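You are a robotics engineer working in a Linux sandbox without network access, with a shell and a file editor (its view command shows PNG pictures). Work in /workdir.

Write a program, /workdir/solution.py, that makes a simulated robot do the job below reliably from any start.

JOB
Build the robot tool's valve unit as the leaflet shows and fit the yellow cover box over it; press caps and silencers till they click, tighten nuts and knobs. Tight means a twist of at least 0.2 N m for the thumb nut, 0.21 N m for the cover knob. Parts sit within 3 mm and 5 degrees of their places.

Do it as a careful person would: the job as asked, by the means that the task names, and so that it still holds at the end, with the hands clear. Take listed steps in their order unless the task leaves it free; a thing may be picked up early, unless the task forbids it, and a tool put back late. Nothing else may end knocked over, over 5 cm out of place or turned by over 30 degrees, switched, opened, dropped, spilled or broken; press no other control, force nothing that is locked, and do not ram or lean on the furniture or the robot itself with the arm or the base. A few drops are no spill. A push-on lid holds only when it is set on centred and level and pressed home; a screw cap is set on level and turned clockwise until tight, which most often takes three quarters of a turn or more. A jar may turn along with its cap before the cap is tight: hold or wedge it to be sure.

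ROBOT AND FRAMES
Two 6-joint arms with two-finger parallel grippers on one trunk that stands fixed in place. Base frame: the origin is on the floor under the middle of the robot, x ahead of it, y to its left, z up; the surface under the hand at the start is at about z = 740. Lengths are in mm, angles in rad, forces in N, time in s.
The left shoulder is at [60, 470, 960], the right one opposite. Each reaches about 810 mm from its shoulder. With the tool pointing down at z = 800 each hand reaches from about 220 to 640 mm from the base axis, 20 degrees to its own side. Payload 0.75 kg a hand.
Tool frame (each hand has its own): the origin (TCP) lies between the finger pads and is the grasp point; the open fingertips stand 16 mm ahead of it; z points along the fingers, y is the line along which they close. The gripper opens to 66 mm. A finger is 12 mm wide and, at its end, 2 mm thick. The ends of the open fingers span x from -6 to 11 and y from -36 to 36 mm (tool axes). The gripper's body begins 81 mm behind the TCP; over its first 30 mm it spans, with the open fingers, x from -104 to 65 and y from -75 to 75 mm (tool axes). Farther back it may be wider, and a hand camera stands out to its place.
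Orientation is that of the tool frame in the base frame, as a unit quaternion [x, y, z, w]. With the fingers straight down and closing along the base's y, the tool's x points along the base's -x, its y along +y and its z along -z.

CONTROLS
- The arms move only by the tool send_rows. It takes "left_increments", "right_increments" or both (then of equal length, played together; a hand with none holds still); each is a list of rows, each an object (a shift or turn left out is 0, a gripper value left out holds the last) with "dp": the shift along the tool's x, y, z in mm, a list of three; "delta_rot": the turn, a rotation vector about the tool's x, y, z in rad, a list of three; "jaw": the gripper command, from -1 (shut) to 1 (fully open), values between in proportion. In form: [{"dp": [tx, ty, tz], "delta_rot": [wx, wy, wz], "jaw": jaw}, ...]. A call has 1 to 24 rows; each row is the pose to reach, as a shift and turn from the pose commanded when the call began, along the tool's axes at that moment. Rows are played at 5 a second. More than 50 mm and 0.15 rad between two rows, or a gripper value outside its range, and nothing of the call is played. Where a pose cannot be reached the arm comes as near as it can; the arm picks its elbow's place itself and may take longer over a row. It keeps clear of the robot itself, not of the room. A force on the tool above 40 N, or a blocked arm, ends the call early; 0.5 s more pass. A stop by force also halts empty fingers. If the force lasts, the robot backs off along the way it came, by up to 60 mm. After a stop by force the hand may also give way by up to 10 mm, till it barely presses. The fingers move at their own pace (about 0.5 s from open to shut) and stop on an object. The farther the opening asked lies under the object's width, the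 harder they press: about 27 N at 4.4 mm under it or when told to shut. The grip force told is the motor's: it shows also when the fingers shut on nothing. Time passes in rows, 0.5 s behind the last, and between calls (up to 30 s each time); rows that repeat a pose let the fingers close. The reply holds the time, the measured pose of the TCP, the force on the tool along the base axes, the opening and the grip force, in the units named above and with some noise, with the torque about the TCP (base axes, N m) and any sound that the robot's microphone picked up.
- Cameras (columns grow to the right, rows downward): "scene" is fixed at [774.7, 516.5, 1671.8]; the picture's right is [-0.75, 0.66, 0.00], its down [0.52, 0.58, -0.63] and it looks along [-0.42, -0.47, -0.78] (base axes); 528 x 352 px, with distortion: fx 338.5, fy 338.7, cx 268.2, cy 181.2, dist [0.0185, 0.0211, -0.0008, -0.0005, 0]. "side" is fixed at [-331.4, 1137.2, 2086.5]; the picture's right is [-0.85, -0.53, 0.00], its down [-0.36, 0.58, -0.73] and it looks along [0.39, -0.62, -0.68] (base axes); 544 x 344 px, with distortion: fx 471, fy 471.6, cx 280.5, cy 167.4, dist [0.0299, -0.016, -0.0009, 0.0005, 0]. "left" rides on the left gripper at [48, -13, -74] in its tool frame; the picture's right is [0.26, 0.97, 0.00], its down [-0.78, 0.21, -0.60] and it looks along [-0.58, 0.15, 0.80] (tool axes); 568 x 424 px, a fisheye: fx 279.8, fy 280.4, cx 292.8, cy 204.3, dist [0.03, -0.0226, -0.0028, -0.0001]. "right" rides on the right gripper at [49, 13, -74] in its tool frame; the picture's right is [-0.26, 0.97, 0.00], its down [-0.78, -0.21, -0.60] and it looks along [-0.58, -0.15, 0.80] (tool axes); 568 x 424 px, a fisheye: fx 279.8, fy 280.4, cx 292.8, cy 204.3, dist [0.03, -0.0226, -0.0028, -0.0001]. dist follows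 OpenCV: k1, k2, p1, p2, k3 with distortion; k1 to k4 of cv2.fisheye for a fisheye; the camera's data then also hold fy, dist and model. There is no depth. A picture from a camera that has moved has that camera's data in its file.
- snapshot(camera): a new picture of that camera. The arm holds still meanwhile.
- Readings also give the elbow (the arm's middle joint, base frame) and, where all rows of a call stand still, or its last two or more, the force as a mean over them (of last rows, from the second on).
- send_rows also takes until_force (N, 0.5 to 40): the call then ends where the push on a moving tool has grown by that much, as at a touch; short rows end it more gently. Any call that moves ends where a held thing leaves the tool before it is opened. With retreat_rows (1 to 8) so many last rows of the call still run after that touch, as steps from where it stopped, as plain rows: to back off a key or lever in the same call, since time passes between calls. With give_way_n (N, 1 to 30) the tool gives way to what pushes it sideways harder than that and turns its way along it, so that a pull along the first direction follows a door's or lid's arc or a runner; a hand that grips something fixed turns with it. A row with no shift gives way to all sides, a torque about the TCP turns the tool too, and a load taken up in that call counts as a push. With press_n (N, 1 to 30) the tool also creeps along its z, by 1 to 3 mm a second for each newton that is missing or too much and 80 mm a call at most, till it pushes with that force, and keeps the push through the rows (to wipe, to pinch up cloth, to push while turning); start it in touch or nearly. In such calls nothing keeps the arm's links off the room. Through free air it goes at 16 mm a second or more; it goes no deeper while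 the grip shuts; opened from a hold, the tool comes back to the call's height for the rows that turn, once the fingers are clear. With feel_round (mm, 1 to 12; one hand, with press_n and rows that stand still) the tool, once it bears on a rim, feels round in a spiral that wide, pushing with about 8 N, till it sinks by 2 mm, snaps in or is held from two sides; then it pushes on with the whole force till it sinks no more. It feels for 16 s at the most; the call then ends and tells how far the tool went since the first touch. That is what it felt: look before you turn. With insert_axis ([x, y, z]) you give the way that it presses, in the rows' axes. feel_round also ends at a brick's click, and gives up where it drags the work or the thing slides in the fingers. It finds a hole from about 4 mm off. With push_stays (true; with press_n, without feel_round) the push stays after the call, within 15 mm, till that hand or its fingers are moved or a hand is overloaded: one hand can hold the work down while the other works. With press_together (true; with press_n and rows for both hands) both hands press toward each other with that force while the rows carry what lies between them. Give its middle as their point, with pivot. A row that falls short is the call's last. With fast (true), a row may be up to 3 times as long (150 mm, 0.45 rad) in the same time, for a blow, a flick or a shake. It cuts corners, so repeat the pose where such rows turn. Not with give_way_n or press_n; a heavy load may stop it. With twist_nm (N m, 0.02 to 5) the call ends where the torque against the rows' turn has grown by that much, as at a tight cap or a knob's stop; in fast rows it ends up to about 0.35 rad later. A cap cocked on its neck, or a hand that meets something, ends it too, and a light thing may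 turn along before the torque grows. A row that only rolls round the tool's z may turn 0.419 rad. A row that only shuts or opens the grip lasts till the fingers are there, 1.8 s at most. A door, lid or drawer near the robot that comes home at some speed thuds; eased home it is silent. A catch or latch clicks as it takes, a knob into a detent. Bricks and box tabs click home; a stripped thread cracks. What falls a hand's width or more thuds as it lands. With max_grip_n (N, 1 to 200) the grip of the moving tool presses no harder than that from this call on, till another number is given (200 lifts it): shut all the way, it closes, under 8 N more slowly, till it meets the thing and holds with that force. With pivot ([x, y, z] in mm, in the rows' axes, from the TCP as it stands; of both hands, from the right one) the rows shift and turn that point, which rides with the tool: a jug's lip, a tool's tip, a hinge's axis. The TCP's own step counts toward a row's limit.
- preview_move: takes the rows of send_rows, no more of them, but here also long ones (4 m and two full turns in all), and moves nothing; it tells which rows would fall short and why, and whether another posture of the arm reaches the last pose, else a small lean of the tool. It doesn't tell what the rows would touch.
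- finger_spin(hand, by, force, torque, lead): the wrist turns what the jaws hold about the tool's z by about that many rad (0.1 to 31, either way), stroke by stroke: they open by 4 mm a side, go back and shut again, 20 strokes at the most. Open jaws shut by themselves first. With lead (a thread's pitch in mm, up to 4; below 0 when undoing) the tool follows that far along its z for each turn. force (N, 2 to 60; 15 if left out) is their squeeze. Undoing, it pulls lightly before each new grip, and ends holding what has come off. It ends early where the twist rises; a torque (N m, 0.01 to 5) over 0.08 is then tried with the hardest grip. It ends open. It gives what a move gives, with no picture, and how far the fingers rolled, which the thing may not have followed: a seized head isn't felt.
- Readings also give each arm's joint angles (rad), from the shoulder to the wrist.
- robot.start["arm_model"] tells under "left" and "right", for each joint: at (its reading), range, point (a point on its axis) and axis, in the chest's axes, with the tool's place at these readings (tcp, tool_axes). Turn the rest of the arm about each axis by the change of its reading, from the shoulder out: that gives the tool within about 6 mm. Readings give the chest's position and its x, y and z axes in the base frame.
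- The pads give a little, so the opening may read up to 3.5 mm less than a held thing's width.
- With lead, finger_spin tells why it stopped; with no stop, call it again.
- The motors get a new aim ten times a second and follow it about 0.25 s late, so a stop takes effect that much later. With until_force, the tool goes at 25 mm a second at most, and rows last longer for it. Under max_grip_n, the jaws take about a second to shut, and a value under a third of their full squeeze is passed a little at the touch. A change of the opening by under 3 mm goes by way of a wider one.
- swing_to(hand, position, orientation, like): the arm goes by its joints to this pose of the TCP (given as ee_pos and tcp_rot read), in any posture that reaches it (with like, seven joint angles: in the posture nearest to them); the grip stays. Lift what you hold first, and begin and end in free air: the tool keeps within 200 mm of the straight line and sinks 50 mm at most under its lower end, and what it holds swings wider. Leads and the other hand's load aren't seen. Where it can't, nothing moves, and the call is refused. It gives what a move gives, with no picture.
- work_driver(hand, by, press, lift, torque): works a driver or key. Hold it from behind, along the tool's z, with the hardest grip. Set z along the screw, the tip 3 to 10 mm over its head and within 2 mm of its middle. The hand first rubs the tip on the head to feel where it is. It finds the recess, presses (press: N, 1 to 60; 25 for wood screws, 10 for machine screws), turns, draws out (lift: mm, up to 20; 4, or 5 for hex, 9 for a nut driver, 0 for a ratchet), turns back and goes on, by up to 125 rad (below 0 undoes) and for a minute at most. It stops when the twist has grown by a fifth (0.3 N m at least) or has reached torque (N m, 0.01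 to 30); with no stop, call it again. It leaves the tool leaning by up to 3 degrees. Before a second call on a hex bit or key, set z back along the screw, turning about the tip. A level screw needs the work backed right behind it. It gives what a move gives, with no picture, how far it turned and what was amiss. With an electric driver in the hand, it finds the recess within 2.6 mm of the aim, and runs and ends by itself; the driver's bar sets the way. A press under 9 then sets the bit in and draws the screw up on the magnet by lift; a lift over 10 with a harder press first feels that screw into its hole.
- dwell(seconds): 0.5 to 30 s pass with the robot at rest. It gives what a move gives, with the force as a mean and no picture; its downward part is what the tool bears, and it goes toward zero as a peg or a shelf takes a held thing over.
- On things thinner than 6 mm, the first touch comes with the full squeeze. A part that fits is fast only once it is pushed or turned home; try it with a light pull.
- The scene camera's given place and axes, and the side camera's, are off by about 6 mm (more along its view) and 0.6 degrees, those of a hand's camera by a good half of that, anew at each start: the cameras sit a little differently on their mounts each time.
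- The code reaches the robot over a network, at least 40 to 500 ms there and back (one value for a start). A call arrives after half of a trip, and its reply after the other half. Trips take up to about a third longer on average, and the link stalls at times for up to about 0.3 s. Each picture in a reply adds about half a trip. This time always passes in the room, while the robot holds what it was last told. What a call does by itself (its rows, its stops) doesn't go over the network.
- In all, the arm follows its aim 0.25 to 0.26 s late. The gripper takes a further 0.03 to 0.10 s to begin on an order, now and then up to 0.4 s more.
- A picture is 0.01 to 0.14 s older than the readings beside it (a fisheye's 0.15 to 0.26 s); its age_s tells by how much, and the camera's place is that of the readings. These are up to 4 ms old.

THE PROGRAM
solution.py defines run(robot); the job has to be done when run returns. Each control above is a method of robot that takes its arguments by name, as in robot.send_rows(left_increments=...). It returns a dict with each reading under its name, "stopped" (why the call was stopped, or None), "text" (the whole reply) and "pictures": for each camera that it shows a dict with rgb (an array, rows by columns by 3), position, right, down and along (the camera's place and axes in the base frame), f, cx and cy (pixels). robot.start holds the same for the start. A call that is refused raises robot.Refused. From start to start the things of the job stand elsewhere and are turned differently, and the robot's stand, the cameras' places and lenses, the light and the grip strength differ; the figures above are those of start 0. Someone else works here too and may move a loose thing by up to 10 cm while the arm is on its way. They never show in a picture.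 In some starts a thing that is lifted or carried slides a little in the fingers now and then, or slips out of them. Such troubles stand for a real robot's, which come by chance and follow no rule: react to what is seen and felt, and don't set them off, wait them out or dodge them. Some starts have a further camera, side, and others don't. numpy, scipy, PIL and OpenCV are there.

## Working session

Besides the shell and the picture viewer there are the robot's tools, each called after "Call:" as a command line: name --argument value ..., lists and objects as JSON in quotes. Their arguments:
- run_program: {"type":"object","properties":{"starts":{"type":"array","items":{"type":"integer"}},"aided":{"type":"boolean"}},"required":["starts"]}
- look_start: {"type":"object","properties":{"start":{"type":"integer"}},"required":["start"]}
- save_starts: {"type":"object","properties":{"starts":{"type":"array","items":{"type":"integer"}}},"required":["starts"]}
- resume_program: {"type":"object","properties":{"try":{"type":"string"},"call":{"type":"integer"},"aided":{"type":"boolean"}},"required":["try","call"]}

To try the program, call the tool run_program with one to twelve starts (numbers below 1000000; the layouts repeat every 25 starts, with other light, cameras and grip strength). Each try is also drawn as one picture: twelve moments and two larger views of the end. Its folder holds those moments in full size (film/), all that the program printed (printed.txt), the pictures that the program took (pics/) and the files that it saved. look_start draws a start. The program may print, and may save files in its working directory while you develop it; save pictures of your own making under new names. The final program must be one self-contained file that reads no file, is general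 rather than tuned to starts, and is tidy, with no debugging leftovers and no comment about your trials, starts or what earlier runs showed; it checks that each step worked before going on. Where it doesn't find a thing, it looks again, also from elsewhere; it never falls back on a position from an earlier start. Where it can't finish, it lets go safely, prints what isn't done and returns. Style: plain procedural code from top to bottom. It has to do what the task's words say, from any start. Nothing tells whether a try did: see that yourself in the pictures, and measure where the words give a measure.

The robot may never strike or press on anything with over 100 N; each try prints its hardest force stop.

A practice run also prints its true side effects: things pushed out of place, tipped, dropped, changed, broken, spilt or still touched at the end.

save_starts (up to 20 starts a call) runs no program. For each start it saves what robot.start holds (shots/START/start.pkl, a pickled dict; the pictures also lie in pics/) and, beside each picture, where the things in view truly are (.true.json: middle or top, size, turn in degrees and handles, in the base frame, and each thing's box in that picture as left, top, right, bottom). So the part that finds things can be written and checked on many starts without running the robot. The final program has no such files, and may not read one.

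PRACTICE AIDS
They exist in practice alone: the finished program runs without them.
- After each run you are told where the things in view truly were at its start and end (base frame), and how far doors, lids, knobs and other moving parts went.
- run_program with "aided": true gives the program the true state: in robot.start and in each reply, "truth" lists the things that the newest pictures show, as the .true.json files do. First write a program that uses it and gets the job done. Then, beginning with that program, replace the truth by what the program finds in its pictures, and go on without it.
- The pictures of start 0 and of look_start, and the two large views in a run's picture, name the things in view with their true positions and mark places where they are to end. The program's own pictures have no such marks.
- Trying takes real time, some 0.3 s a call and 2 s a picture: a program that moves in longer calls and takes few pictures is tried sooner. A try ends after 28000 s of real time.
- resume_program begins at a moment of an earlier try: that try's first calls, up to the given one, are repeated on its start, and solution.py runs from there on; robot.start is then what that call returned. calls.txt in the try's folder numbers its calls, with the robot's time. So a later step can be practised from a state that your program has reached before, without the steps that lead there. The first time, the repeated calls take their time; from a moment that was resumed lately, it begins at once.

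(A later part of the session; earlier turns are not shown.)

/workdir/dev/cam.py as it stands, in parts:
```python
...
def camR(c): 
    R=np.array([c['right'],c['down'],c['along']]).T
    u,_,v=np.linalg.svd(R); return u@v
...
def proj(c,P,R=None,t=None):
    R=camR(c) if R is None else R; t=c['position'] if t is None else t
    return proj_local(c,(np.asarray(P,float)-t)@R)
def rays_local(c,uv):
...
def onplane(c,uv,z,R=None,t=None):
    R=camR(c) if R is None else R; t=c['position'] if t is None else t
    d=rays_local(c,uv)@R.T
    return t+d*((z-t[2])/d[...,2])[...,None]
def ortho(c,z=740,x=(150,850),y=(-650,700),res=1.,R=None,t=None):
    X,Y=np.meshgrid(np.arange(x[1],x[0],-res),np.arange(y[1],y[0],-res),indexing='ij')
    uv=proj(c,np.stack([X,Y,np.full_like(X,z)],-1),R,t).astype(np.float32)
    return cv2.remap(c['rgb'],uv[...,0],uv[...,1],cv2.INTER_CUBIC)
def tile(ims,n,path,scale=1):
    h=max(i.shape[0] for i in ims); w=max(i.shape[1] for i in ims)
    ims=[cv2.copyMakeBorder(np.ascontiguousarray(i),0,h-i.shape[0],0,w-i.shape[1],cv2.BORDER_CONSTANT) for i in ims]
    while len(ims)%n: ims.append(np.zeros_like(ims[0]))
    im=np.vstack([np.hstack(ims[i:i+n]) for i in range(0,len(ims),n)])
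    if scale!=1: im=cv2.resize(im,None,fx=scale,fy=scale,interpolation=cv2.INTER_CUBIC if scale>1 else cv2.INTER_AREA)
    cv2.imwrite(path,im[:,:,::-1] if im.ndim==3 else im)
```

View /workdir/tmp/a.png

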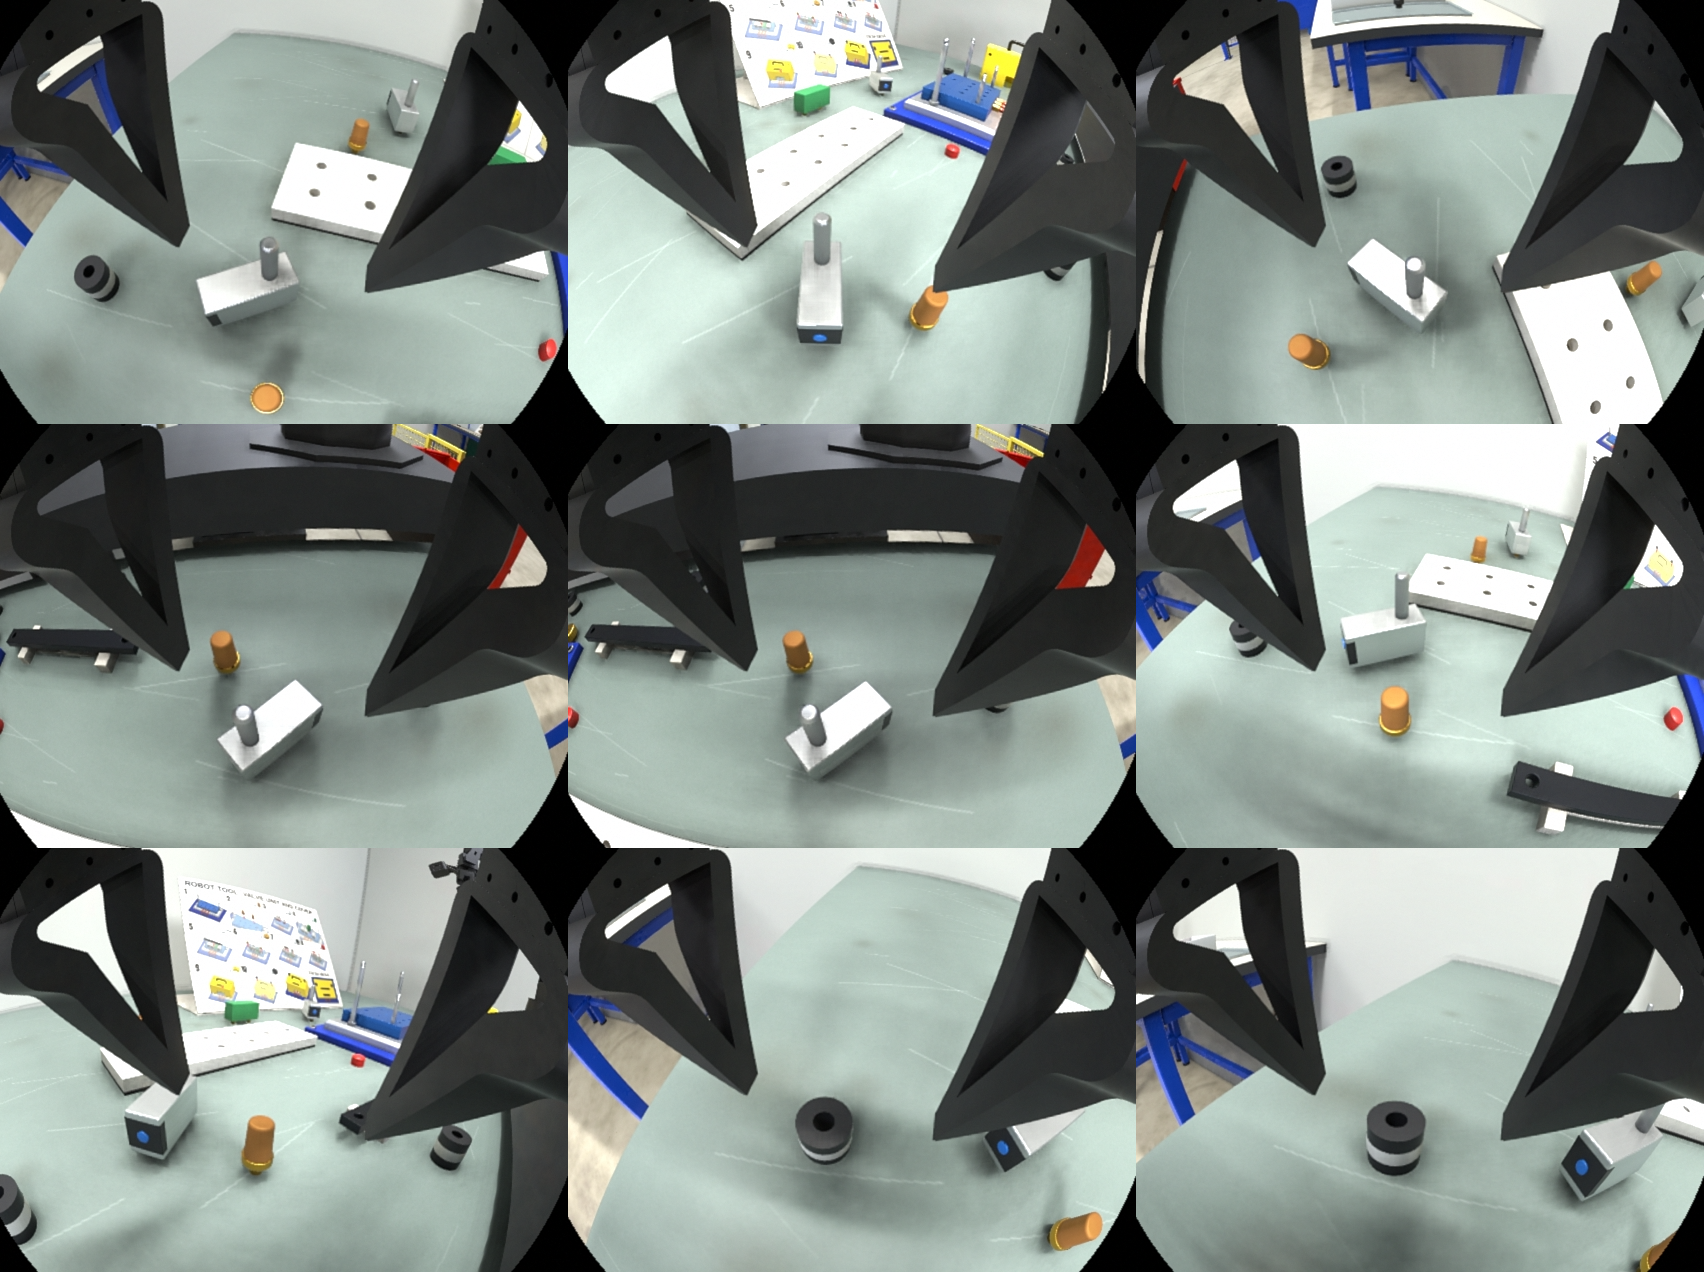

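View /workdir/tmp/c.png

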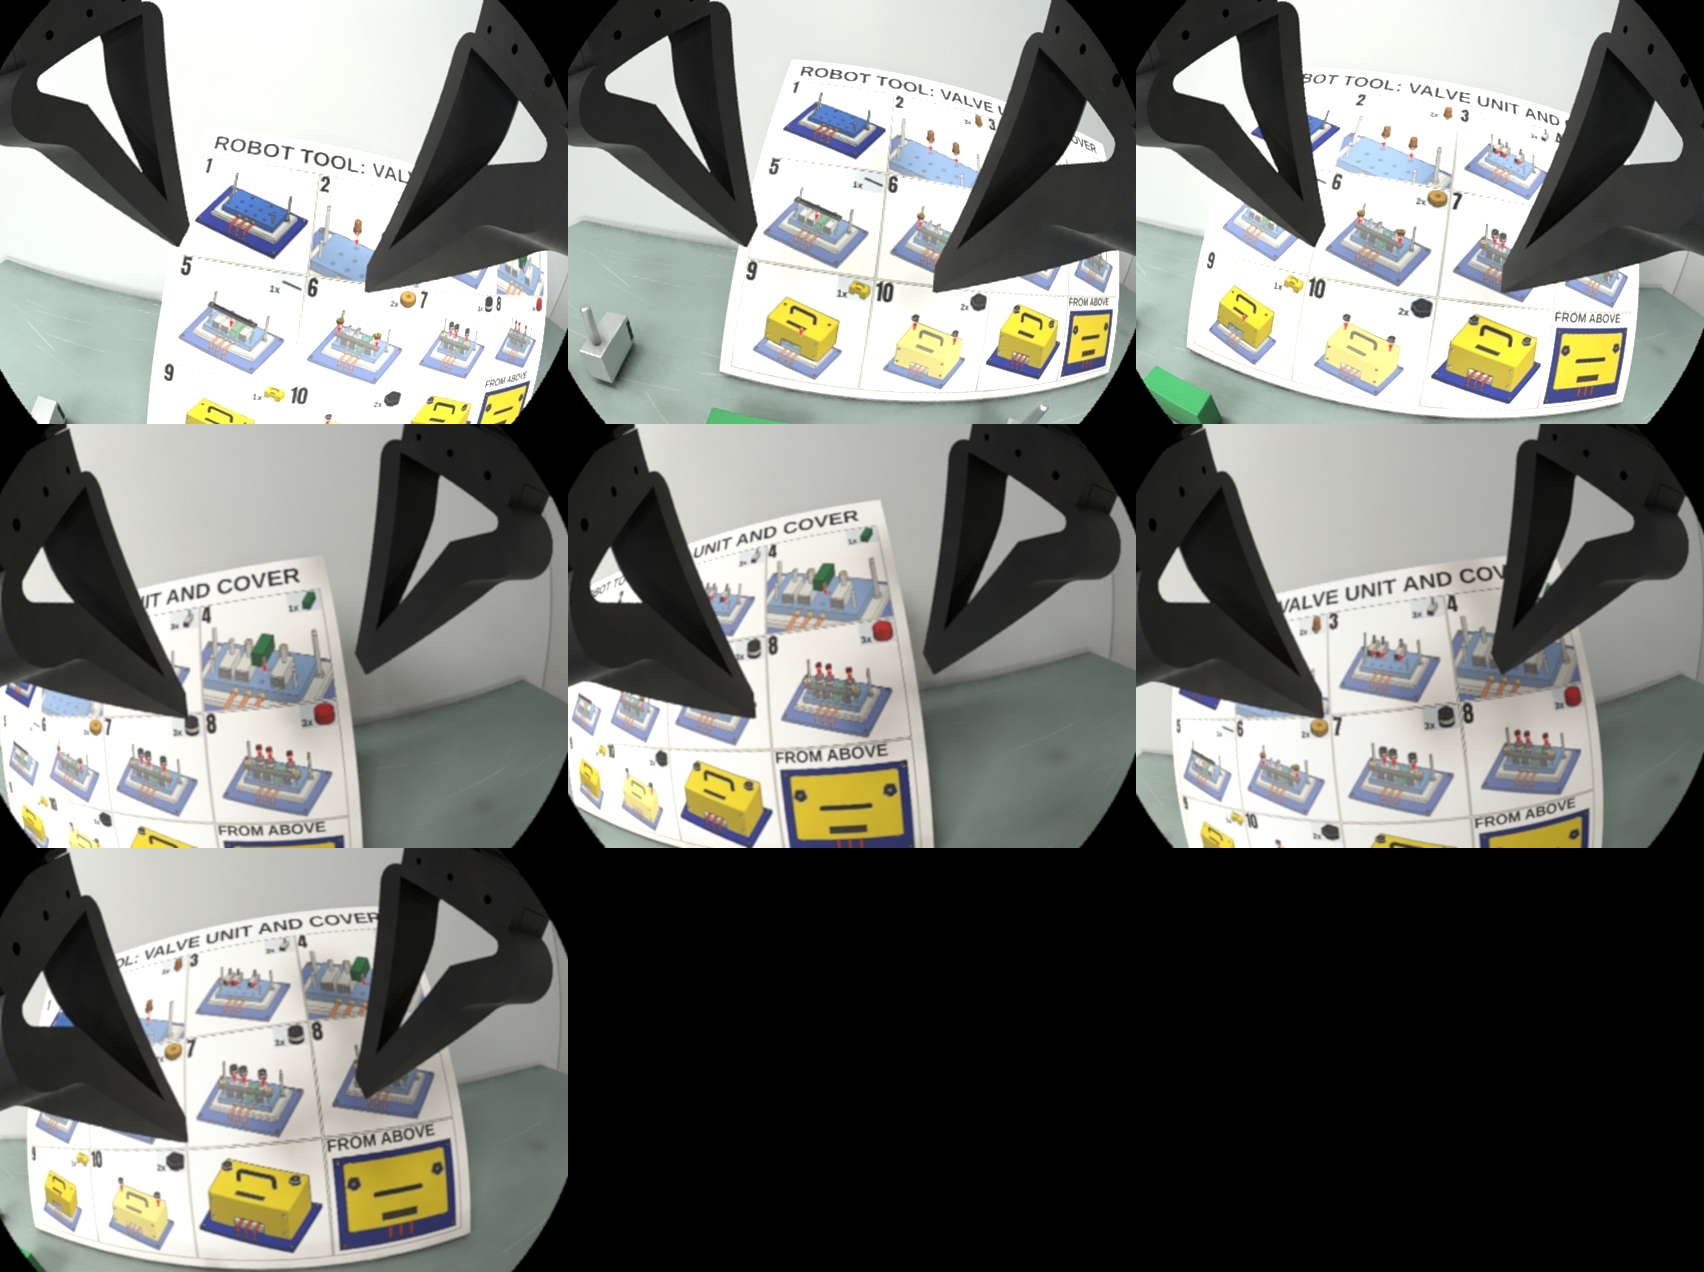

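View /workdir/tmp/b.png

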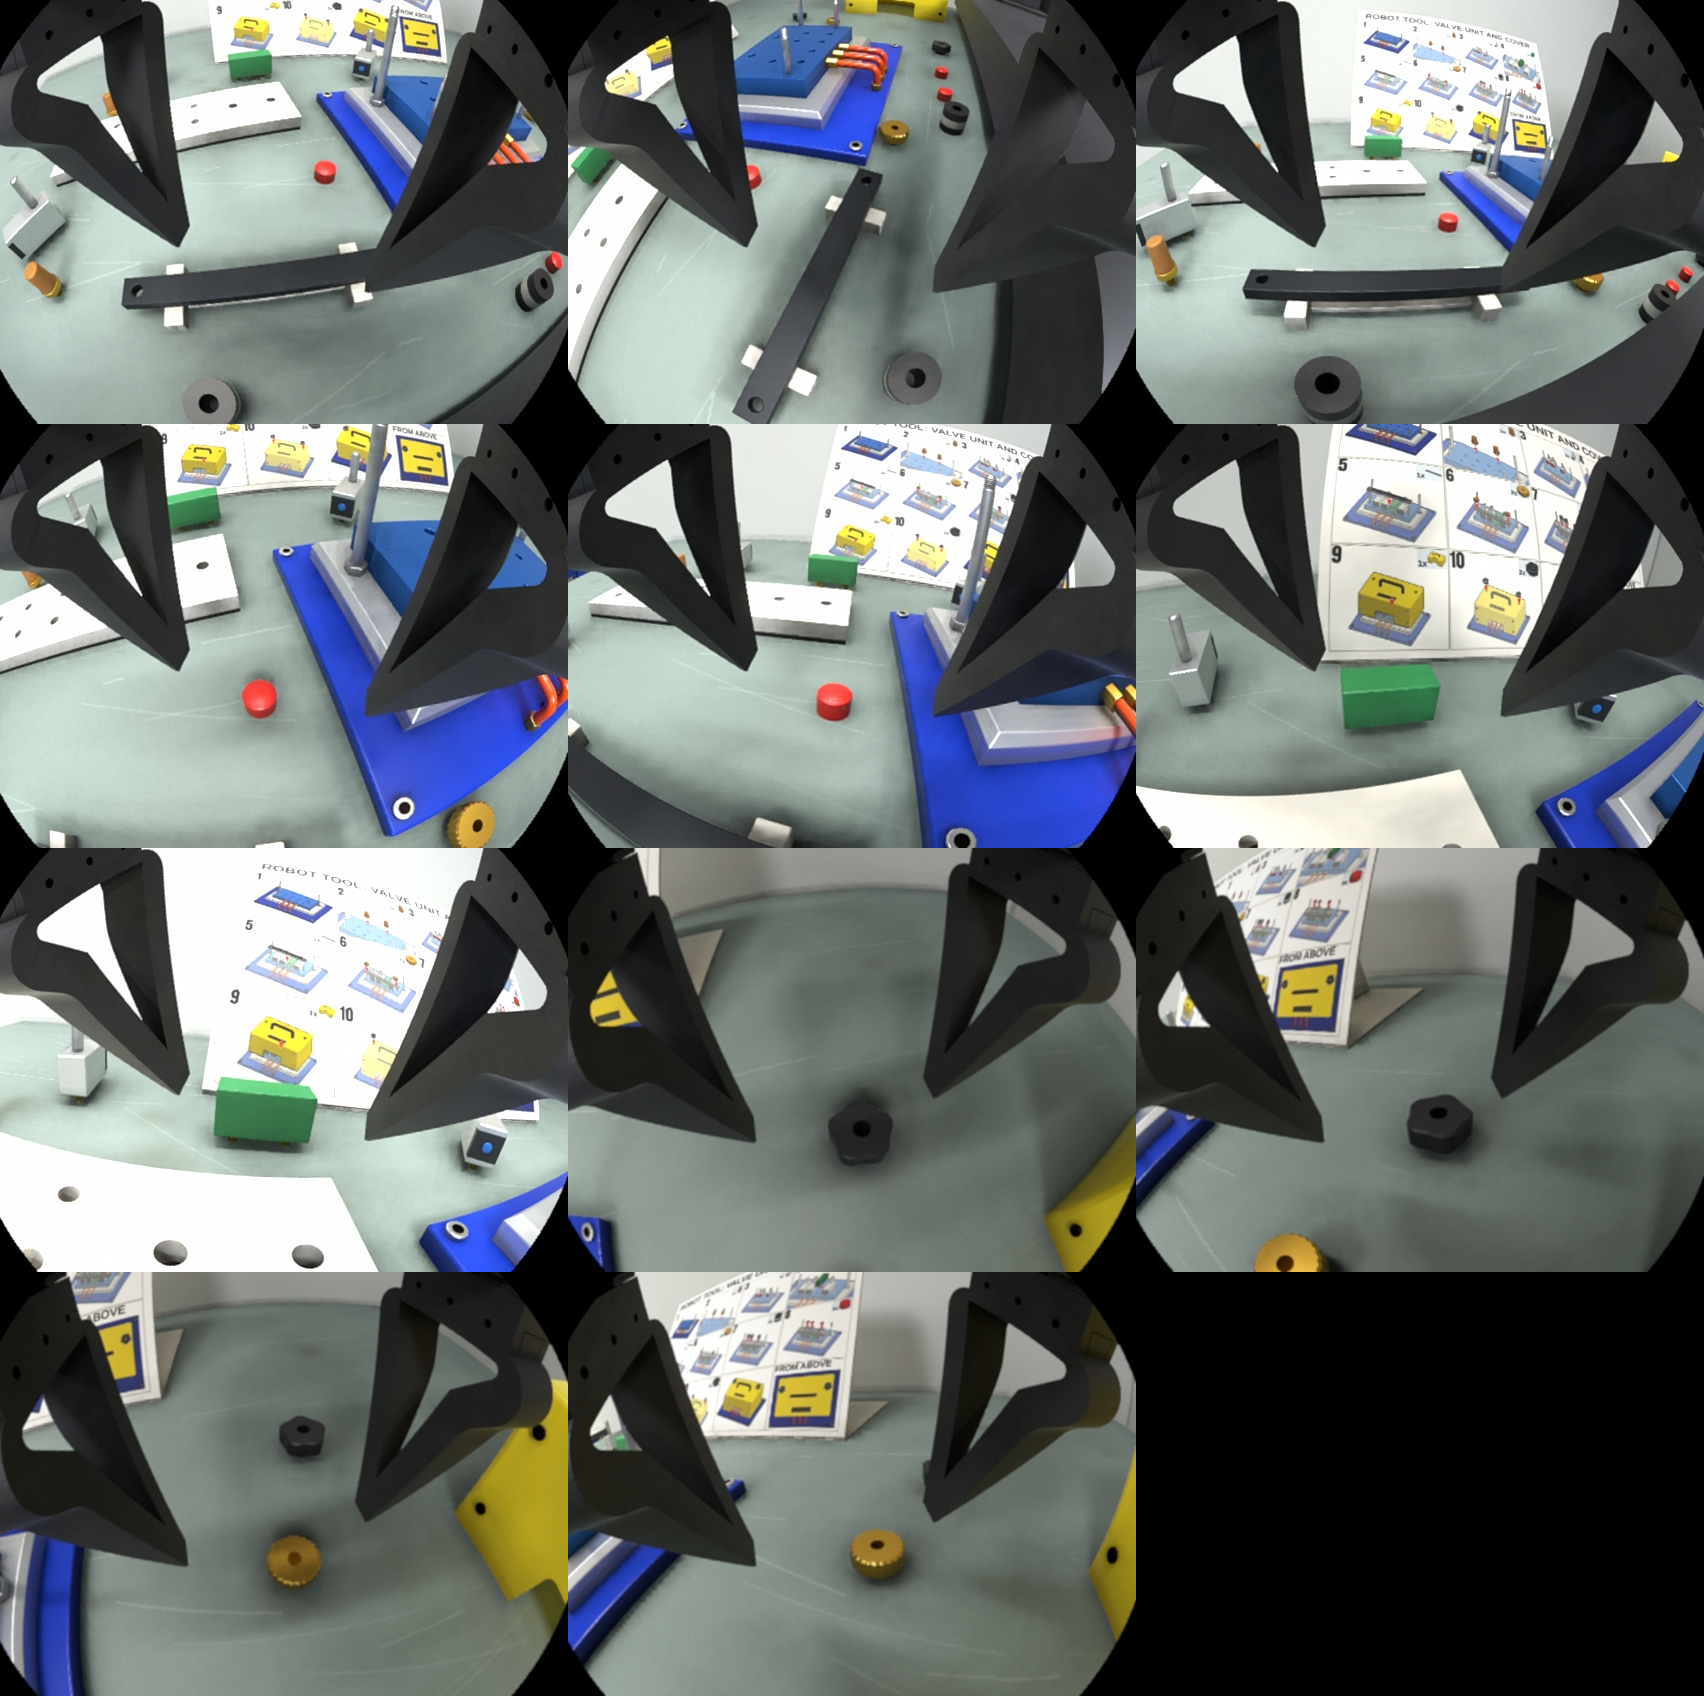

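View /workdir/tmp/d.png

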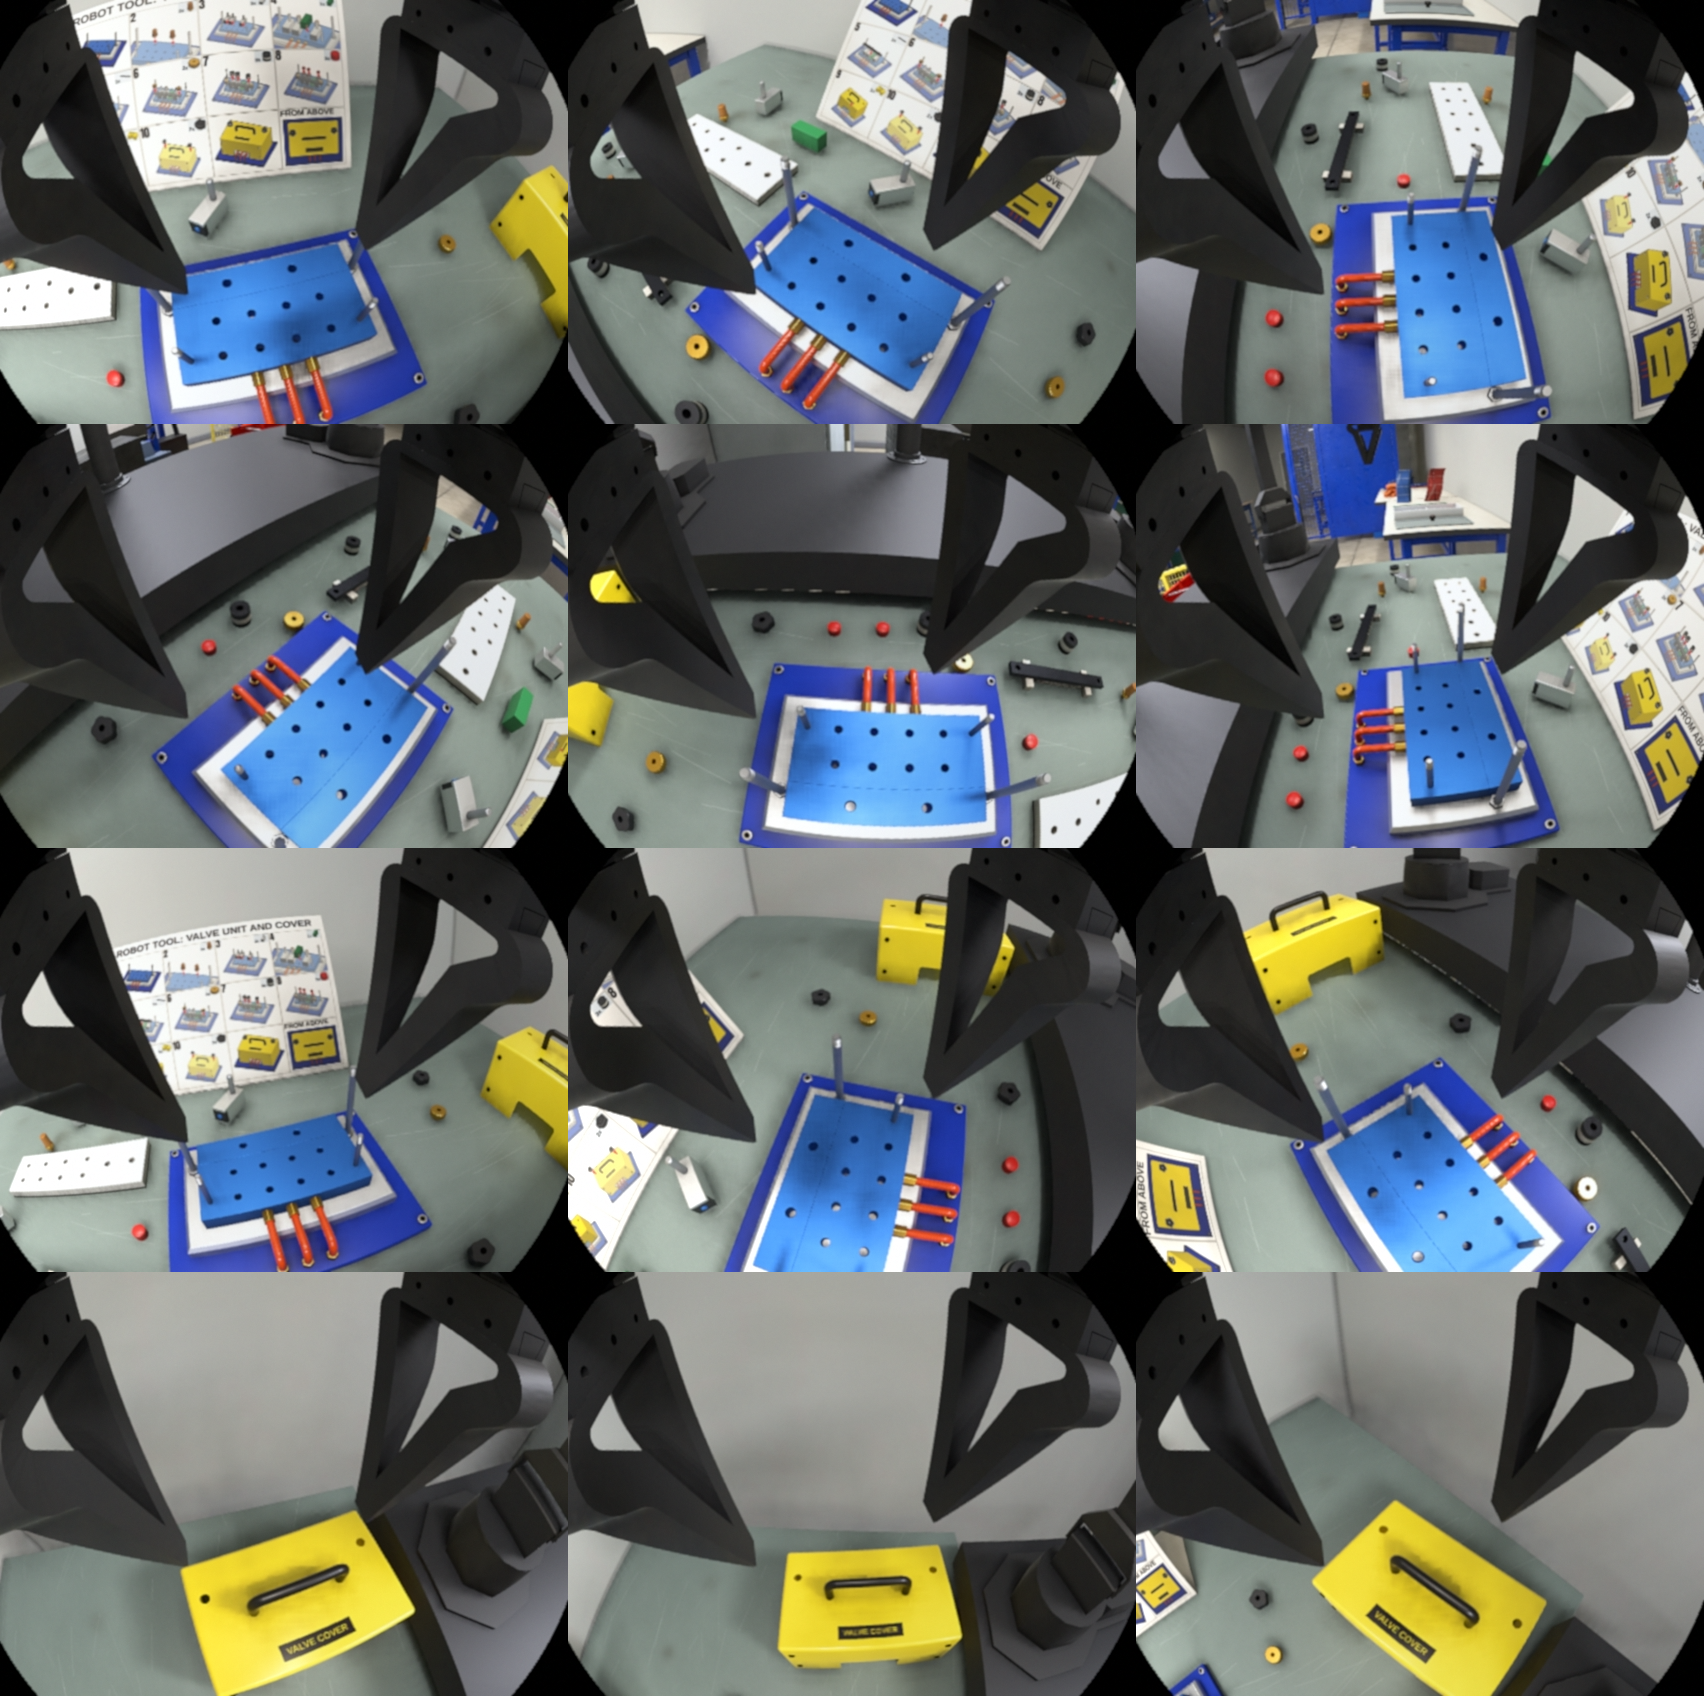

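```bash
cd /workdir; cat > dev/t1.py <<'E'
import sys; sys.path.insert(0,'/workdir/dev')
from cam import *
import pickle,json,glob
L=pickle.load(open('runs/005_start0/log.pkl','rb'))
S=[l for l in L if l[0]=='snap']
T={}
for f in glob.glob(f'shots/0/pics/*.true.json'):
    for t in json.load(open(f))['things']: T[(t['name'],tuple(t['centre']))]=t
ims=[]
for i in (27,28,29,31,32,34):
    c=S[i][2]['pictures'][S[i][1]]
    im=c['rgb'].copy()
    for (n,p),t in T.items():
        uv=proj(c,[p[0],p[1],t['foot_top_z'][1]])
        cv2.drawMarker(im,tuple(int(x) for x in uv),(255,0,255),0,8)
    ims.append(im)
tile(ims,3,'tmp/a.png')
E
python3 dev/t1.py
```

```text
(no output)
```

View /workdir/tmp/a.png

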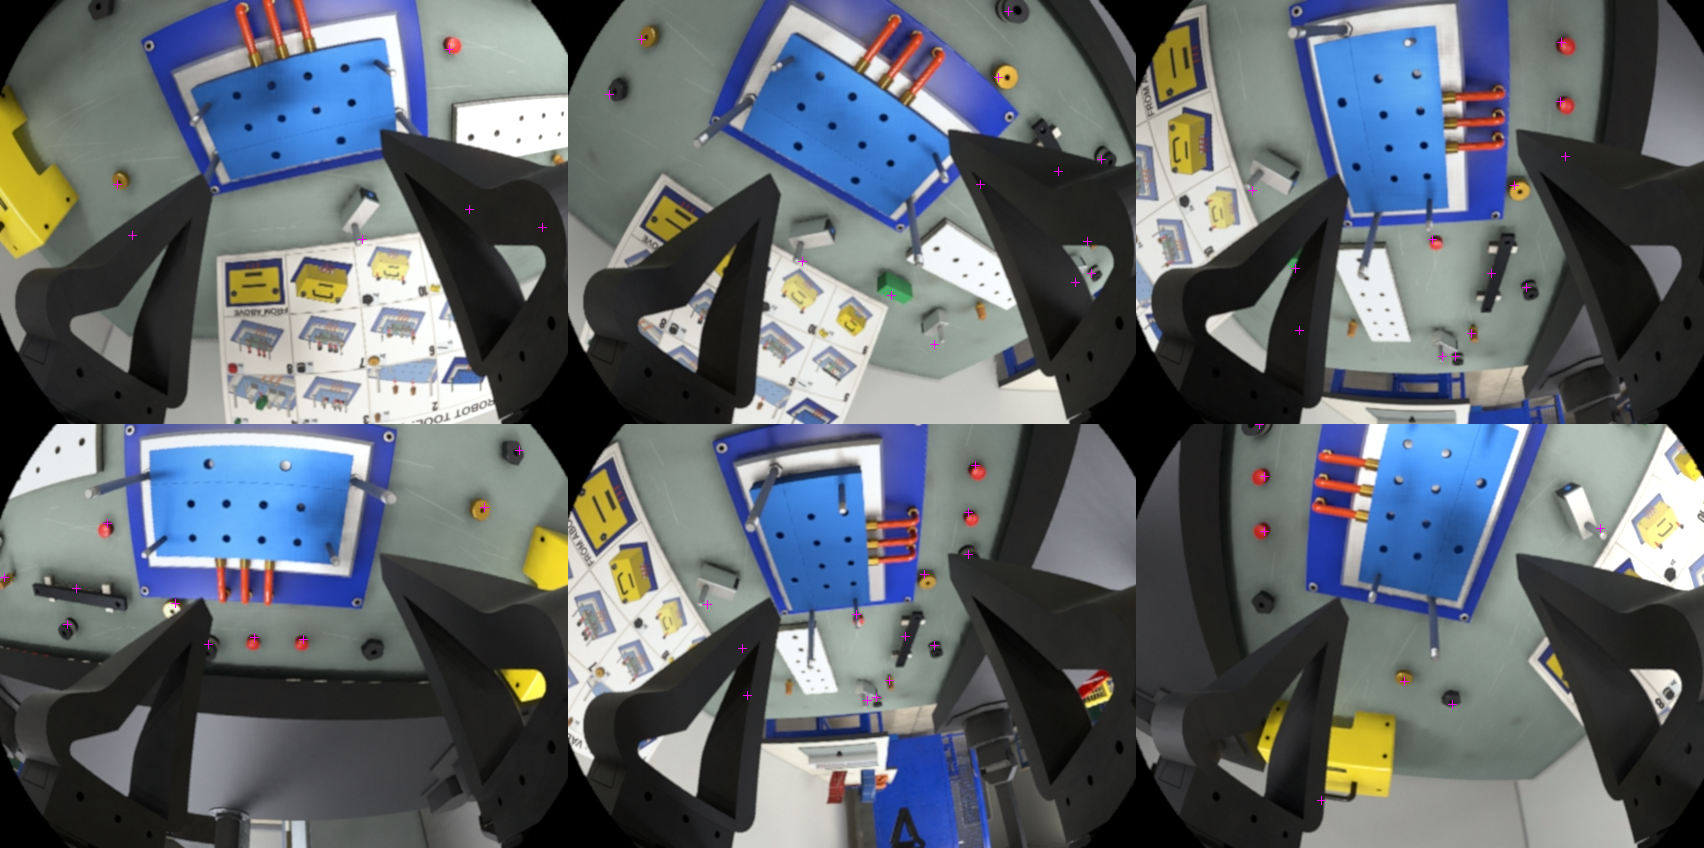

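```bash
cd /workdir; cat > dev/t2.py <<'E'
import sys; sys.path.insert(0,'/workdir/dev')
from cam import *
import pickle,json,glob
from scipy.optimize import least_squares
from scipy.spatial.transform import Rotation as Ro
np.set_printoptions(precision=2,suppress=True,linewidth=150)
L=pickle.load(open('runs/005_start0/log.pkl','rb'))
S=[l for l in L if l[0]=='snap']
C={i:S[i][2]['pictures'][S[i][1]] for i in range(len(S))}
# manual seeds: view 31 (tile origin 0,424) and view 29 (1136,0), 34(1136,424), 32(568,424), 28 (568,0)
names=['f1','f2','f3','f4','b1','b2','b3','b4','s1','s2','cFL','cFR','cBL','cBR','stL','stR','ltL','ltR','cap1','cap2','cap3']
seed={31:dict(f1=(192,114),f2=(226,115),f3=(261,116),f4=(297,118),b1=(191,80),b2=(226,80),b3=(263,81),b4=(301,84),s1=(208,40),s2=(286,41),cFL=(144,167),cFR=(357,179),cBL=(131,6),cBR=(389,13),stL=(146,131),stR=(336,136),ltL=(90,69),ltR=(391,74),cap1=(105,106),cap2=(253,219),cap3=(302,219)),
29:dict(f1=(291,176),f2=(288,145),f3=(284,111),f4=(281,73),b1=(258,178),b2=(253,148),b3=(247,115),b4=(242,78),s1=(221,166),s2=(206,102),cFL=(361,215),cBR=(162,11),stL=(293,223),stR=(273,42),ltL=(227,273),ltR=(158,33),cap1=(300,243),cap2=(430,105),cap3=(431,46)),
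28:dict(f4=(252,76),f3=(284,97),f2=(315,117),f1=(344,136),b4=(233,106),b3=(264,126),b2=(294,145),b1=(322,163),s2=(230,146),s1=(287,180),cFL=(441,117),cBR=(149,120),cBL=(333,227),stR=(205,68),stL=(378,179),ltR=(131,140),ltL=(346,261)),
32:dict(cBR=(154,23),ltR=(183,103),stR=(274,88),ltL=(243,240),cap3=(409,48),cap2=(402,95))}
P=[]
for n in names:
    A=np.zeros((3,3));b=np.zeros(3)
    for i,s in seed.items():
        if n in s:
            d=camR(C[i])@rays_local(C[i],s[n]); M=np.eye(3)-np.outer(d,d); A+=M;b+=M@C[i]['position']
    if n=='cFR': P.append(onplane(C[31],seed[31][n],752))
    else: P.append(np.linalg.solve(A,b))
P=np.array(P)
views=list(range(27,36))
poses={i:np.zeros(6) for i in views}
def cp(i,x): return Ro.from_rotvec(x[:3]).as_matrix()@camR(C[i]),C[i]['position']+x[3:]
caps={'cap1':(366,122),'cap2':(217,-56),'cap3':(220,-119)}
def ba(obs):
    global P
    def res(x):
        Q=x[:P.size].reshape(-1,3); r=[]
        for k,i in enumerate(views):
            y=x[P.size+6*k:P.size+6*k+6]; R,t=cp(i,y)
            o=obs.get(i,{})
            if o: r+=list((proj(C[i],Q[[names.index(n) for n in o]],R,t)-np.array(list(o.values()))).ravel()/0.4)
            r+=list(y[:3]/0.05)+list(y[3:]/10)
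        for n,v in caps.items(): r+=list((Q[names.index(n)]-[v[0],v[1],747])/0.3)
        r+=list((Q[:10,2]-Q[:10,2].mean())/0.1)+list((Q[10:14,2]-Q[10:14,2].mean())/0.1)
        return np.array(r)
    x=least_squares(res,np.r_[P.ravel(),np.concatenate([poses[i] for i in views])],loss='soft_l1')
    P=x.x[:P.size].reshape(-1,3)
    for k,i in enumerate(views): poses[i]=x.x[P.size+6*k:P.size+6*k+6]
    print('rms',np.sqrt(np.mean(x.fun**2)))
ba(seed)
def blob(c,uv,n,rad):
    im=c['rgb'].astype(float); x,y=np.round(uv).astype(int)
    if x<rad or y<rad or x>567-rad or y>423-rad: return None
    w=im[y-rad:y+rad+1,x-rad:x+rad+1]
    if np.median(w.sum(2))<130: return None
    if n.startswith('cap'): f=w[...,0]-w[...,1]; th=f.max()*.35; ok=f.max()>80
    elif n[0]=='c': f=w[...,0]+w[...,1]; th=(np.median(f)+f.max())/2; ok=f.max()-np.median(f)>120
    else:
        g=w[...,2]-w[...,0]; f=np.median(g)-g; th=f.max()*.45; ok=f.max()>50 and np.median(g)>60
    if not ok: return None
    f=cv2.resize(f,None,fx=6,fy=6,interpolation=cv2.INTER_CUBIC)
    k,lab,st,ce=cv2.connectedComponentsWithStats((f>th).astype(np.uint8))
    if k<2: return None
    j=1+np.argmax(st[1:,4])
    if st[j,0]==0 or st[j,1]==0 or st[j,0]+st[j,2]==f.shape[1] or st[j,1]+st[j,3]==f.shape[0]: return None
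    m=(lab==j).astype(np.uint8); h=cv2.convexHull(cv2.findNonZero(m)); M=cv2.moments(h)
    return np.array([M['m10'],M['m01']])/M['m00']/6-2.5/6+[x-rad,y-rad]
for it in range(3):
    obs={}
    for i in views:
        R,t=cp(i,poses[i]); uv=proj(C[i],P,R,t); o={}
        for n,u in zip(names,uv):
            if n[:2] in('st','lt'):
                if n in seed.get(i,{}): o[n]=seed[i][n]
                continue
            b=blob(C[i],u,n,16 if n.startswith('cap') else 12)
            if b is not None and (it==0 or np.linalg.norm(b-u)<3): o[n]=b
        obs[i]=o
    ba(obs)
ctr=P[10:14].mean(0); print(ctr)
for n,p in zip(names,P): print(n,p-[ctr[0],ctr[1],740])
for i in views: print(i,len(obs[i]),np.degrees(poses[i][:3]),poses[i][3:])
pickle.dump(({i:cp(i,poses[i]) for i in views},ctr),open('tmp/ba.pkl','wb'))
E
python3 dev/t2.py
```

```text
rms 1.4989493830776328
rms 1.1570029778842716
rms 1.1258513600216187
rms 1.19831303587274
[  429.77 -1155.87   751.37]
f1 [ -63.65 1153.75   45.59]
f2 [ -63.67 1121.73   45.58]
f3 [ -63.83 1089.61   45.58]
f4 [ -63.89 1057.49   45.59]
b1 [ -31.67 1153.68   45.59]
b2 [ -31.69 1121.71   45.57]
b3 [ -31.67 1089.61   45.56]
b4 [ -31.75 1057.39   45.57]
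s1 [   3.17 1137.56   45.57]
s2 [   3.22 1073.58   45.56]
cFL [-139.65 1231.47   11.37]
cFR [-139.54  979.79   11.37]
cBL [  233.77 -3190.26    11.37]
cBR [ 45.42 979.    11.38]
stL [ -64.23 1180.92   88.74]
stR [ -63.5  1029.56   91.26]
ltL [  -5.09 1201.41  122.28]
ltR [  -4.69 1010.69  124.7 ]
cap1 [ -63.69 1277.9     7.01]
cap2 [-212.96 1099.7     7.12]
cap3 [-209.65 1036.96    6.92]
27 12 [-1.15 -1.04 -0.43] [-1.02  3.21 -6.26]
28 15 [-1.65 -1.55 -0.2 ] [-3.4   4.52 -4.65]
29 17 [-0.96 -1.19 -0.1 ] [-1.83  1.22 -5.2 ]
30 12 [-1.52 -1.54 -0.18] [-2.47  3.38 -2.91]
31 19 [-1.31 -1.41 -0.28] [-1.78  2.67 -4.02]
32 15 [-1.08 -1.17 -0.05] [-3.66 -0.71 -4.8 ]
33 9 [-0.37 -1.67 -0.16] [-2.64  3.5  -5.92]
34 12 [-1.03 -1.48 -0.41] [-2.49  2.76 -5.56]
35 13 [-1.18 -1.57 -0.25] [-2.66  2.77 -4.72]
```

```bash
cd /workdir; sed -i 's/cBR=(149,120),cBL=(333,227)/cBL=(333,227)/; s/stR=(205,68),stL=(378,179),ltR=(131,140)/cBR=(149,120),stR=(205,68),stL=(378,179),ltR=(131,140)/' dev/t2.py; sed -i "s/    if n=='cFR': P.append(onplane(C\[31\],seed\[31\]\[n\],752))/    if n[0]=='c' and n[1] in 'FB': P.append(onplane(C[31],seed[31][n],752))/" dev/t2.py; python3 dev/t2.py
cat > dev/t3.py <<'E'
import sys; sys.path.insert(0,'/workdir/dev')
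from cam import *
import pickle
L=pickle.load(open('runs/005_start0/log.pkl','rb'))
S=[l for l in L if l[0]=='snap']
C={i:S[i][2]['pictures'][S[i][1]] for i in range(len(S))}
PS,ctr=pickle.load(open('tmp/ba.pkl','rb'))
def o(i,z):
    im=ortho(C[i],z,(ctr[0]-120,ctr[0]+120),(ctr[1]-150,ctr[1]+150),0.4,*PS[i]).copy()
    for k in range(-140,141,20):
        u=int((150-k)/.4); cv2.line(im,(u,0),(u,600),(255,255,0) if k%100==0 else (120,120,0),1); cv2.putText(im,str(k),(u-12,12),0,.35,(255,255,255))
    for k in range(-100,101,20):
        u=int((120-k)/.4); cv2.line(im,(0,u),(750,u),(255,255,0) if k%100==0 else (120,120,0),1); cv2.putText(im,str(k),(0,u-2),0,.35,(255,255,255))
    return im
tile([o(31,785.6),o(29,785.6),o(31,750),o(28,750)],2,'tmp/a.png')
E
python3 dev/t3.py
```

```text
rms 1.4989503303896643
rms 1.1570033038814933
rms 1.1258526753782756
rms 1.1983135201561042
[1350.01 -853.42  751.37]
f1 [-983.89  851.3    45.59]
f2 [-983.91  819.29   45.58]
f3 [-984.06  787.16   45.58]
f4 [-984.13  755.05   45.59]
b1 [-951.91  851.23   45.59]
b2 [-951.93  819.26   45.57]
b3 [-951.91  787.16   45.56]
b4 [-951.99  754.94   45.57]
s1 [-917.07  835.11   45.57]
s2 [-917.02  771.13   45.56]
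cFL [-1059.88   929.02    11.37]
cFR [-1059.78   677.34    11.37]
cBL [ 2994.48 -2282.91    11.37]
cBR [-874.82  676.55   11.38]
stL [-984.47  878.47   88.74]
stR [-983.74  727.11   91.26]
ltL [-925.33  898.96  122.28]
ltR [-924.92  708.24  124.7 ]
cap1 [-983.93  975.45    7.01]
cap2 [-1133.2    797.25     7.12]
cap3 [-1129.89   734.51     6.92]
27 12 [-1.15 -1.04 -0.43] [-1.02  3.21 -6.26]
28 15 [-1.65 -1.55 -0.2 ] [-3.4   4.52 -4.65]
29 17 [-0.96 -1.19 -0.1 ] [-1.83  1.22 -5.2 ]
30 12 [-1.52 -1.54 -0.18] [-2.47  3.38 -2.91]
31 19 [-1.31 -1.41 -0.28] [-1.78  2.67 -4.02]
32 15 [-1.08 -1.17 -0.05] [-3.66 -0.71 -4.8 ]
33 9 [-0.37 -1.67 -0.16] [-2.64  3.5  -5.92]
34 12 [-1.03 -1.48 -0.41] [-2.49  2.76 -5.56]
35 13 [-1.18 -1.57 -0.25] [-2.66  2.77 -4.72]
```

View /workdir/tmp/a.png

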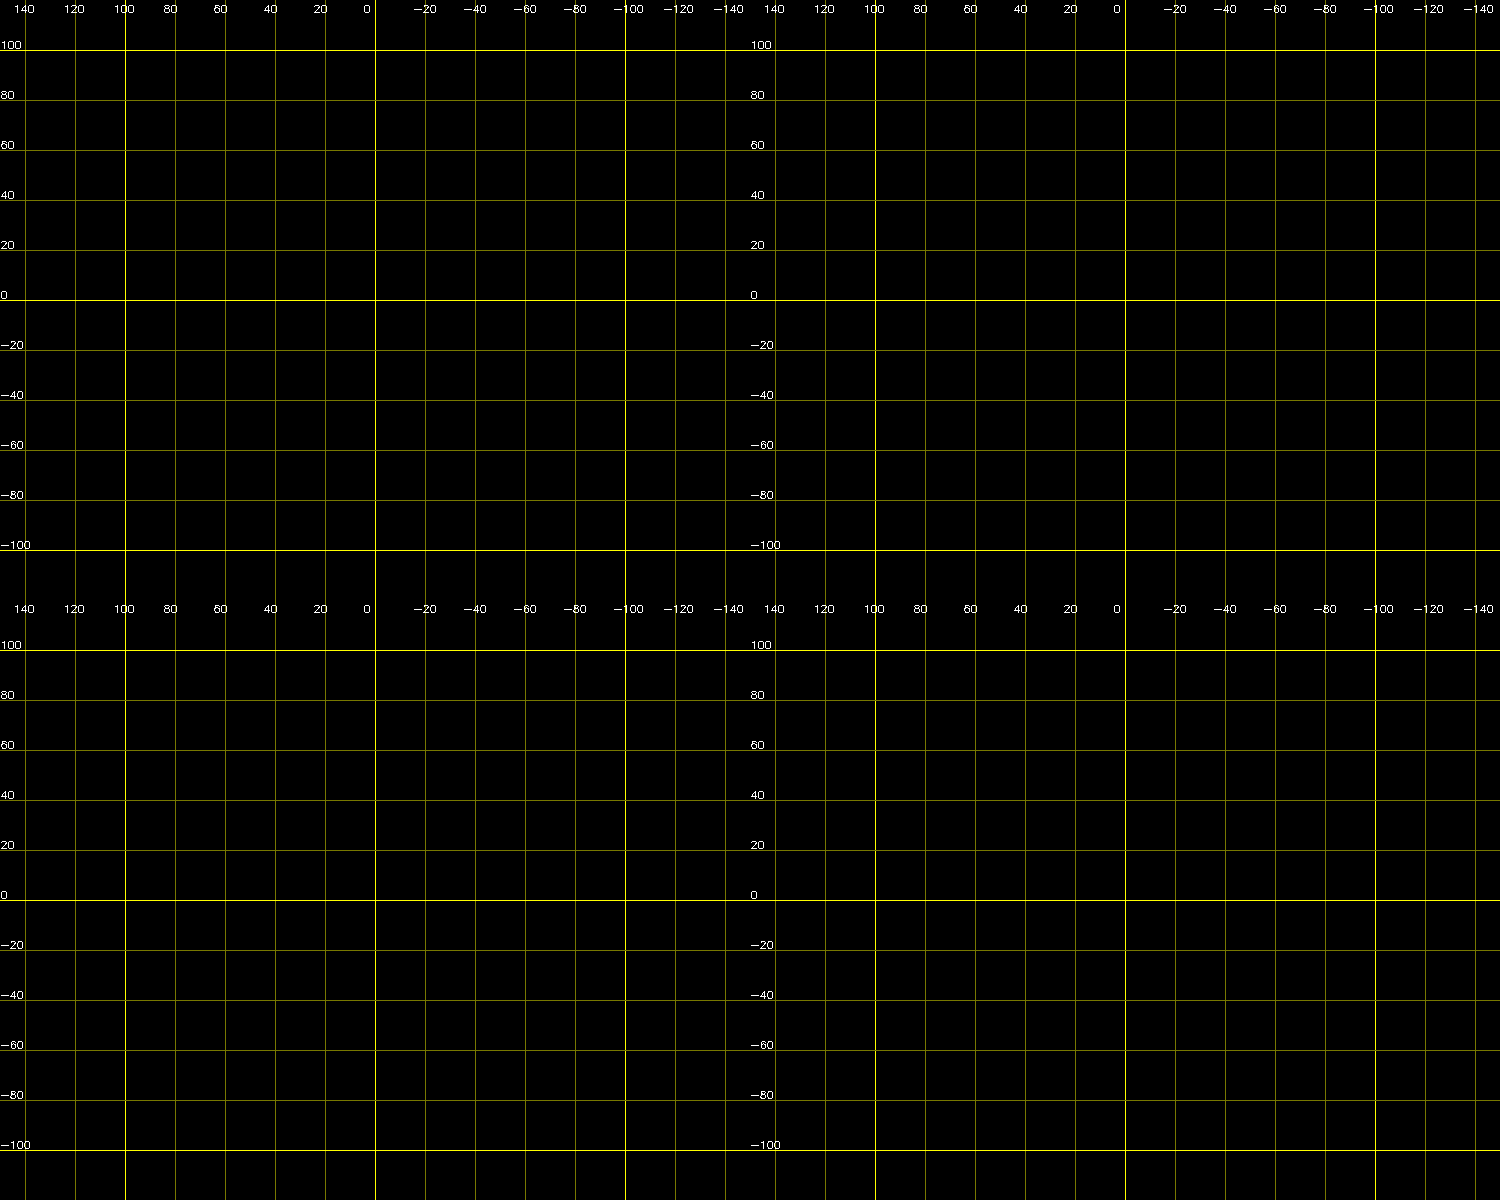

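```bash
cd /workdir; sed -i 's/^ctr=P\[10:14\].mean(0)/ctr=(P[10]+P[13])\/2/' dev/t2.py; python3 dev/t2.py | sed -n 5,27p; python3 dev/t3.py
```

```text
[382.66 -50.63 751.37]
f1 [-16.54  48.51  45.59]
f2 [-16.56  16.5   45.58]
f3 [-16.71 -15.62  45.58]
f4 [-16.78 -47.74  45.59]
b1 [15.44 48.45 45.59]
b2 [15.42 16.48 45.57]
b3 [ 15.44 -15.62  45.56]
b4 [ 15.36 -47.84  45.57]
s1 [50.28 32.33 45.57]
s2 [ 50.33 -31.66  45.56]
cFL [-92.53 126.23  11.37]
cFR [ -92.43 -125.45   11.37]
cBL [ 3961.83 -3085.7     11.37]
cBR [  92.53 -126.23   11.38]
stL [-17.12  75.68  88.74]
stR [-16.39 -75.68  91.26]
ltL [ 42.02  96.17 122.28]
ltR [ 42.43 -94.55 124.7 ]
cap1 [-16.58 172.67   7.01]
cap2 [-165.85   -5.54    7.12]
cap3 [-162.54  -68.28    6.92]
27 12 [-1.15 -1.04 -0.43] [-1.02  3.21 -6.26]
```

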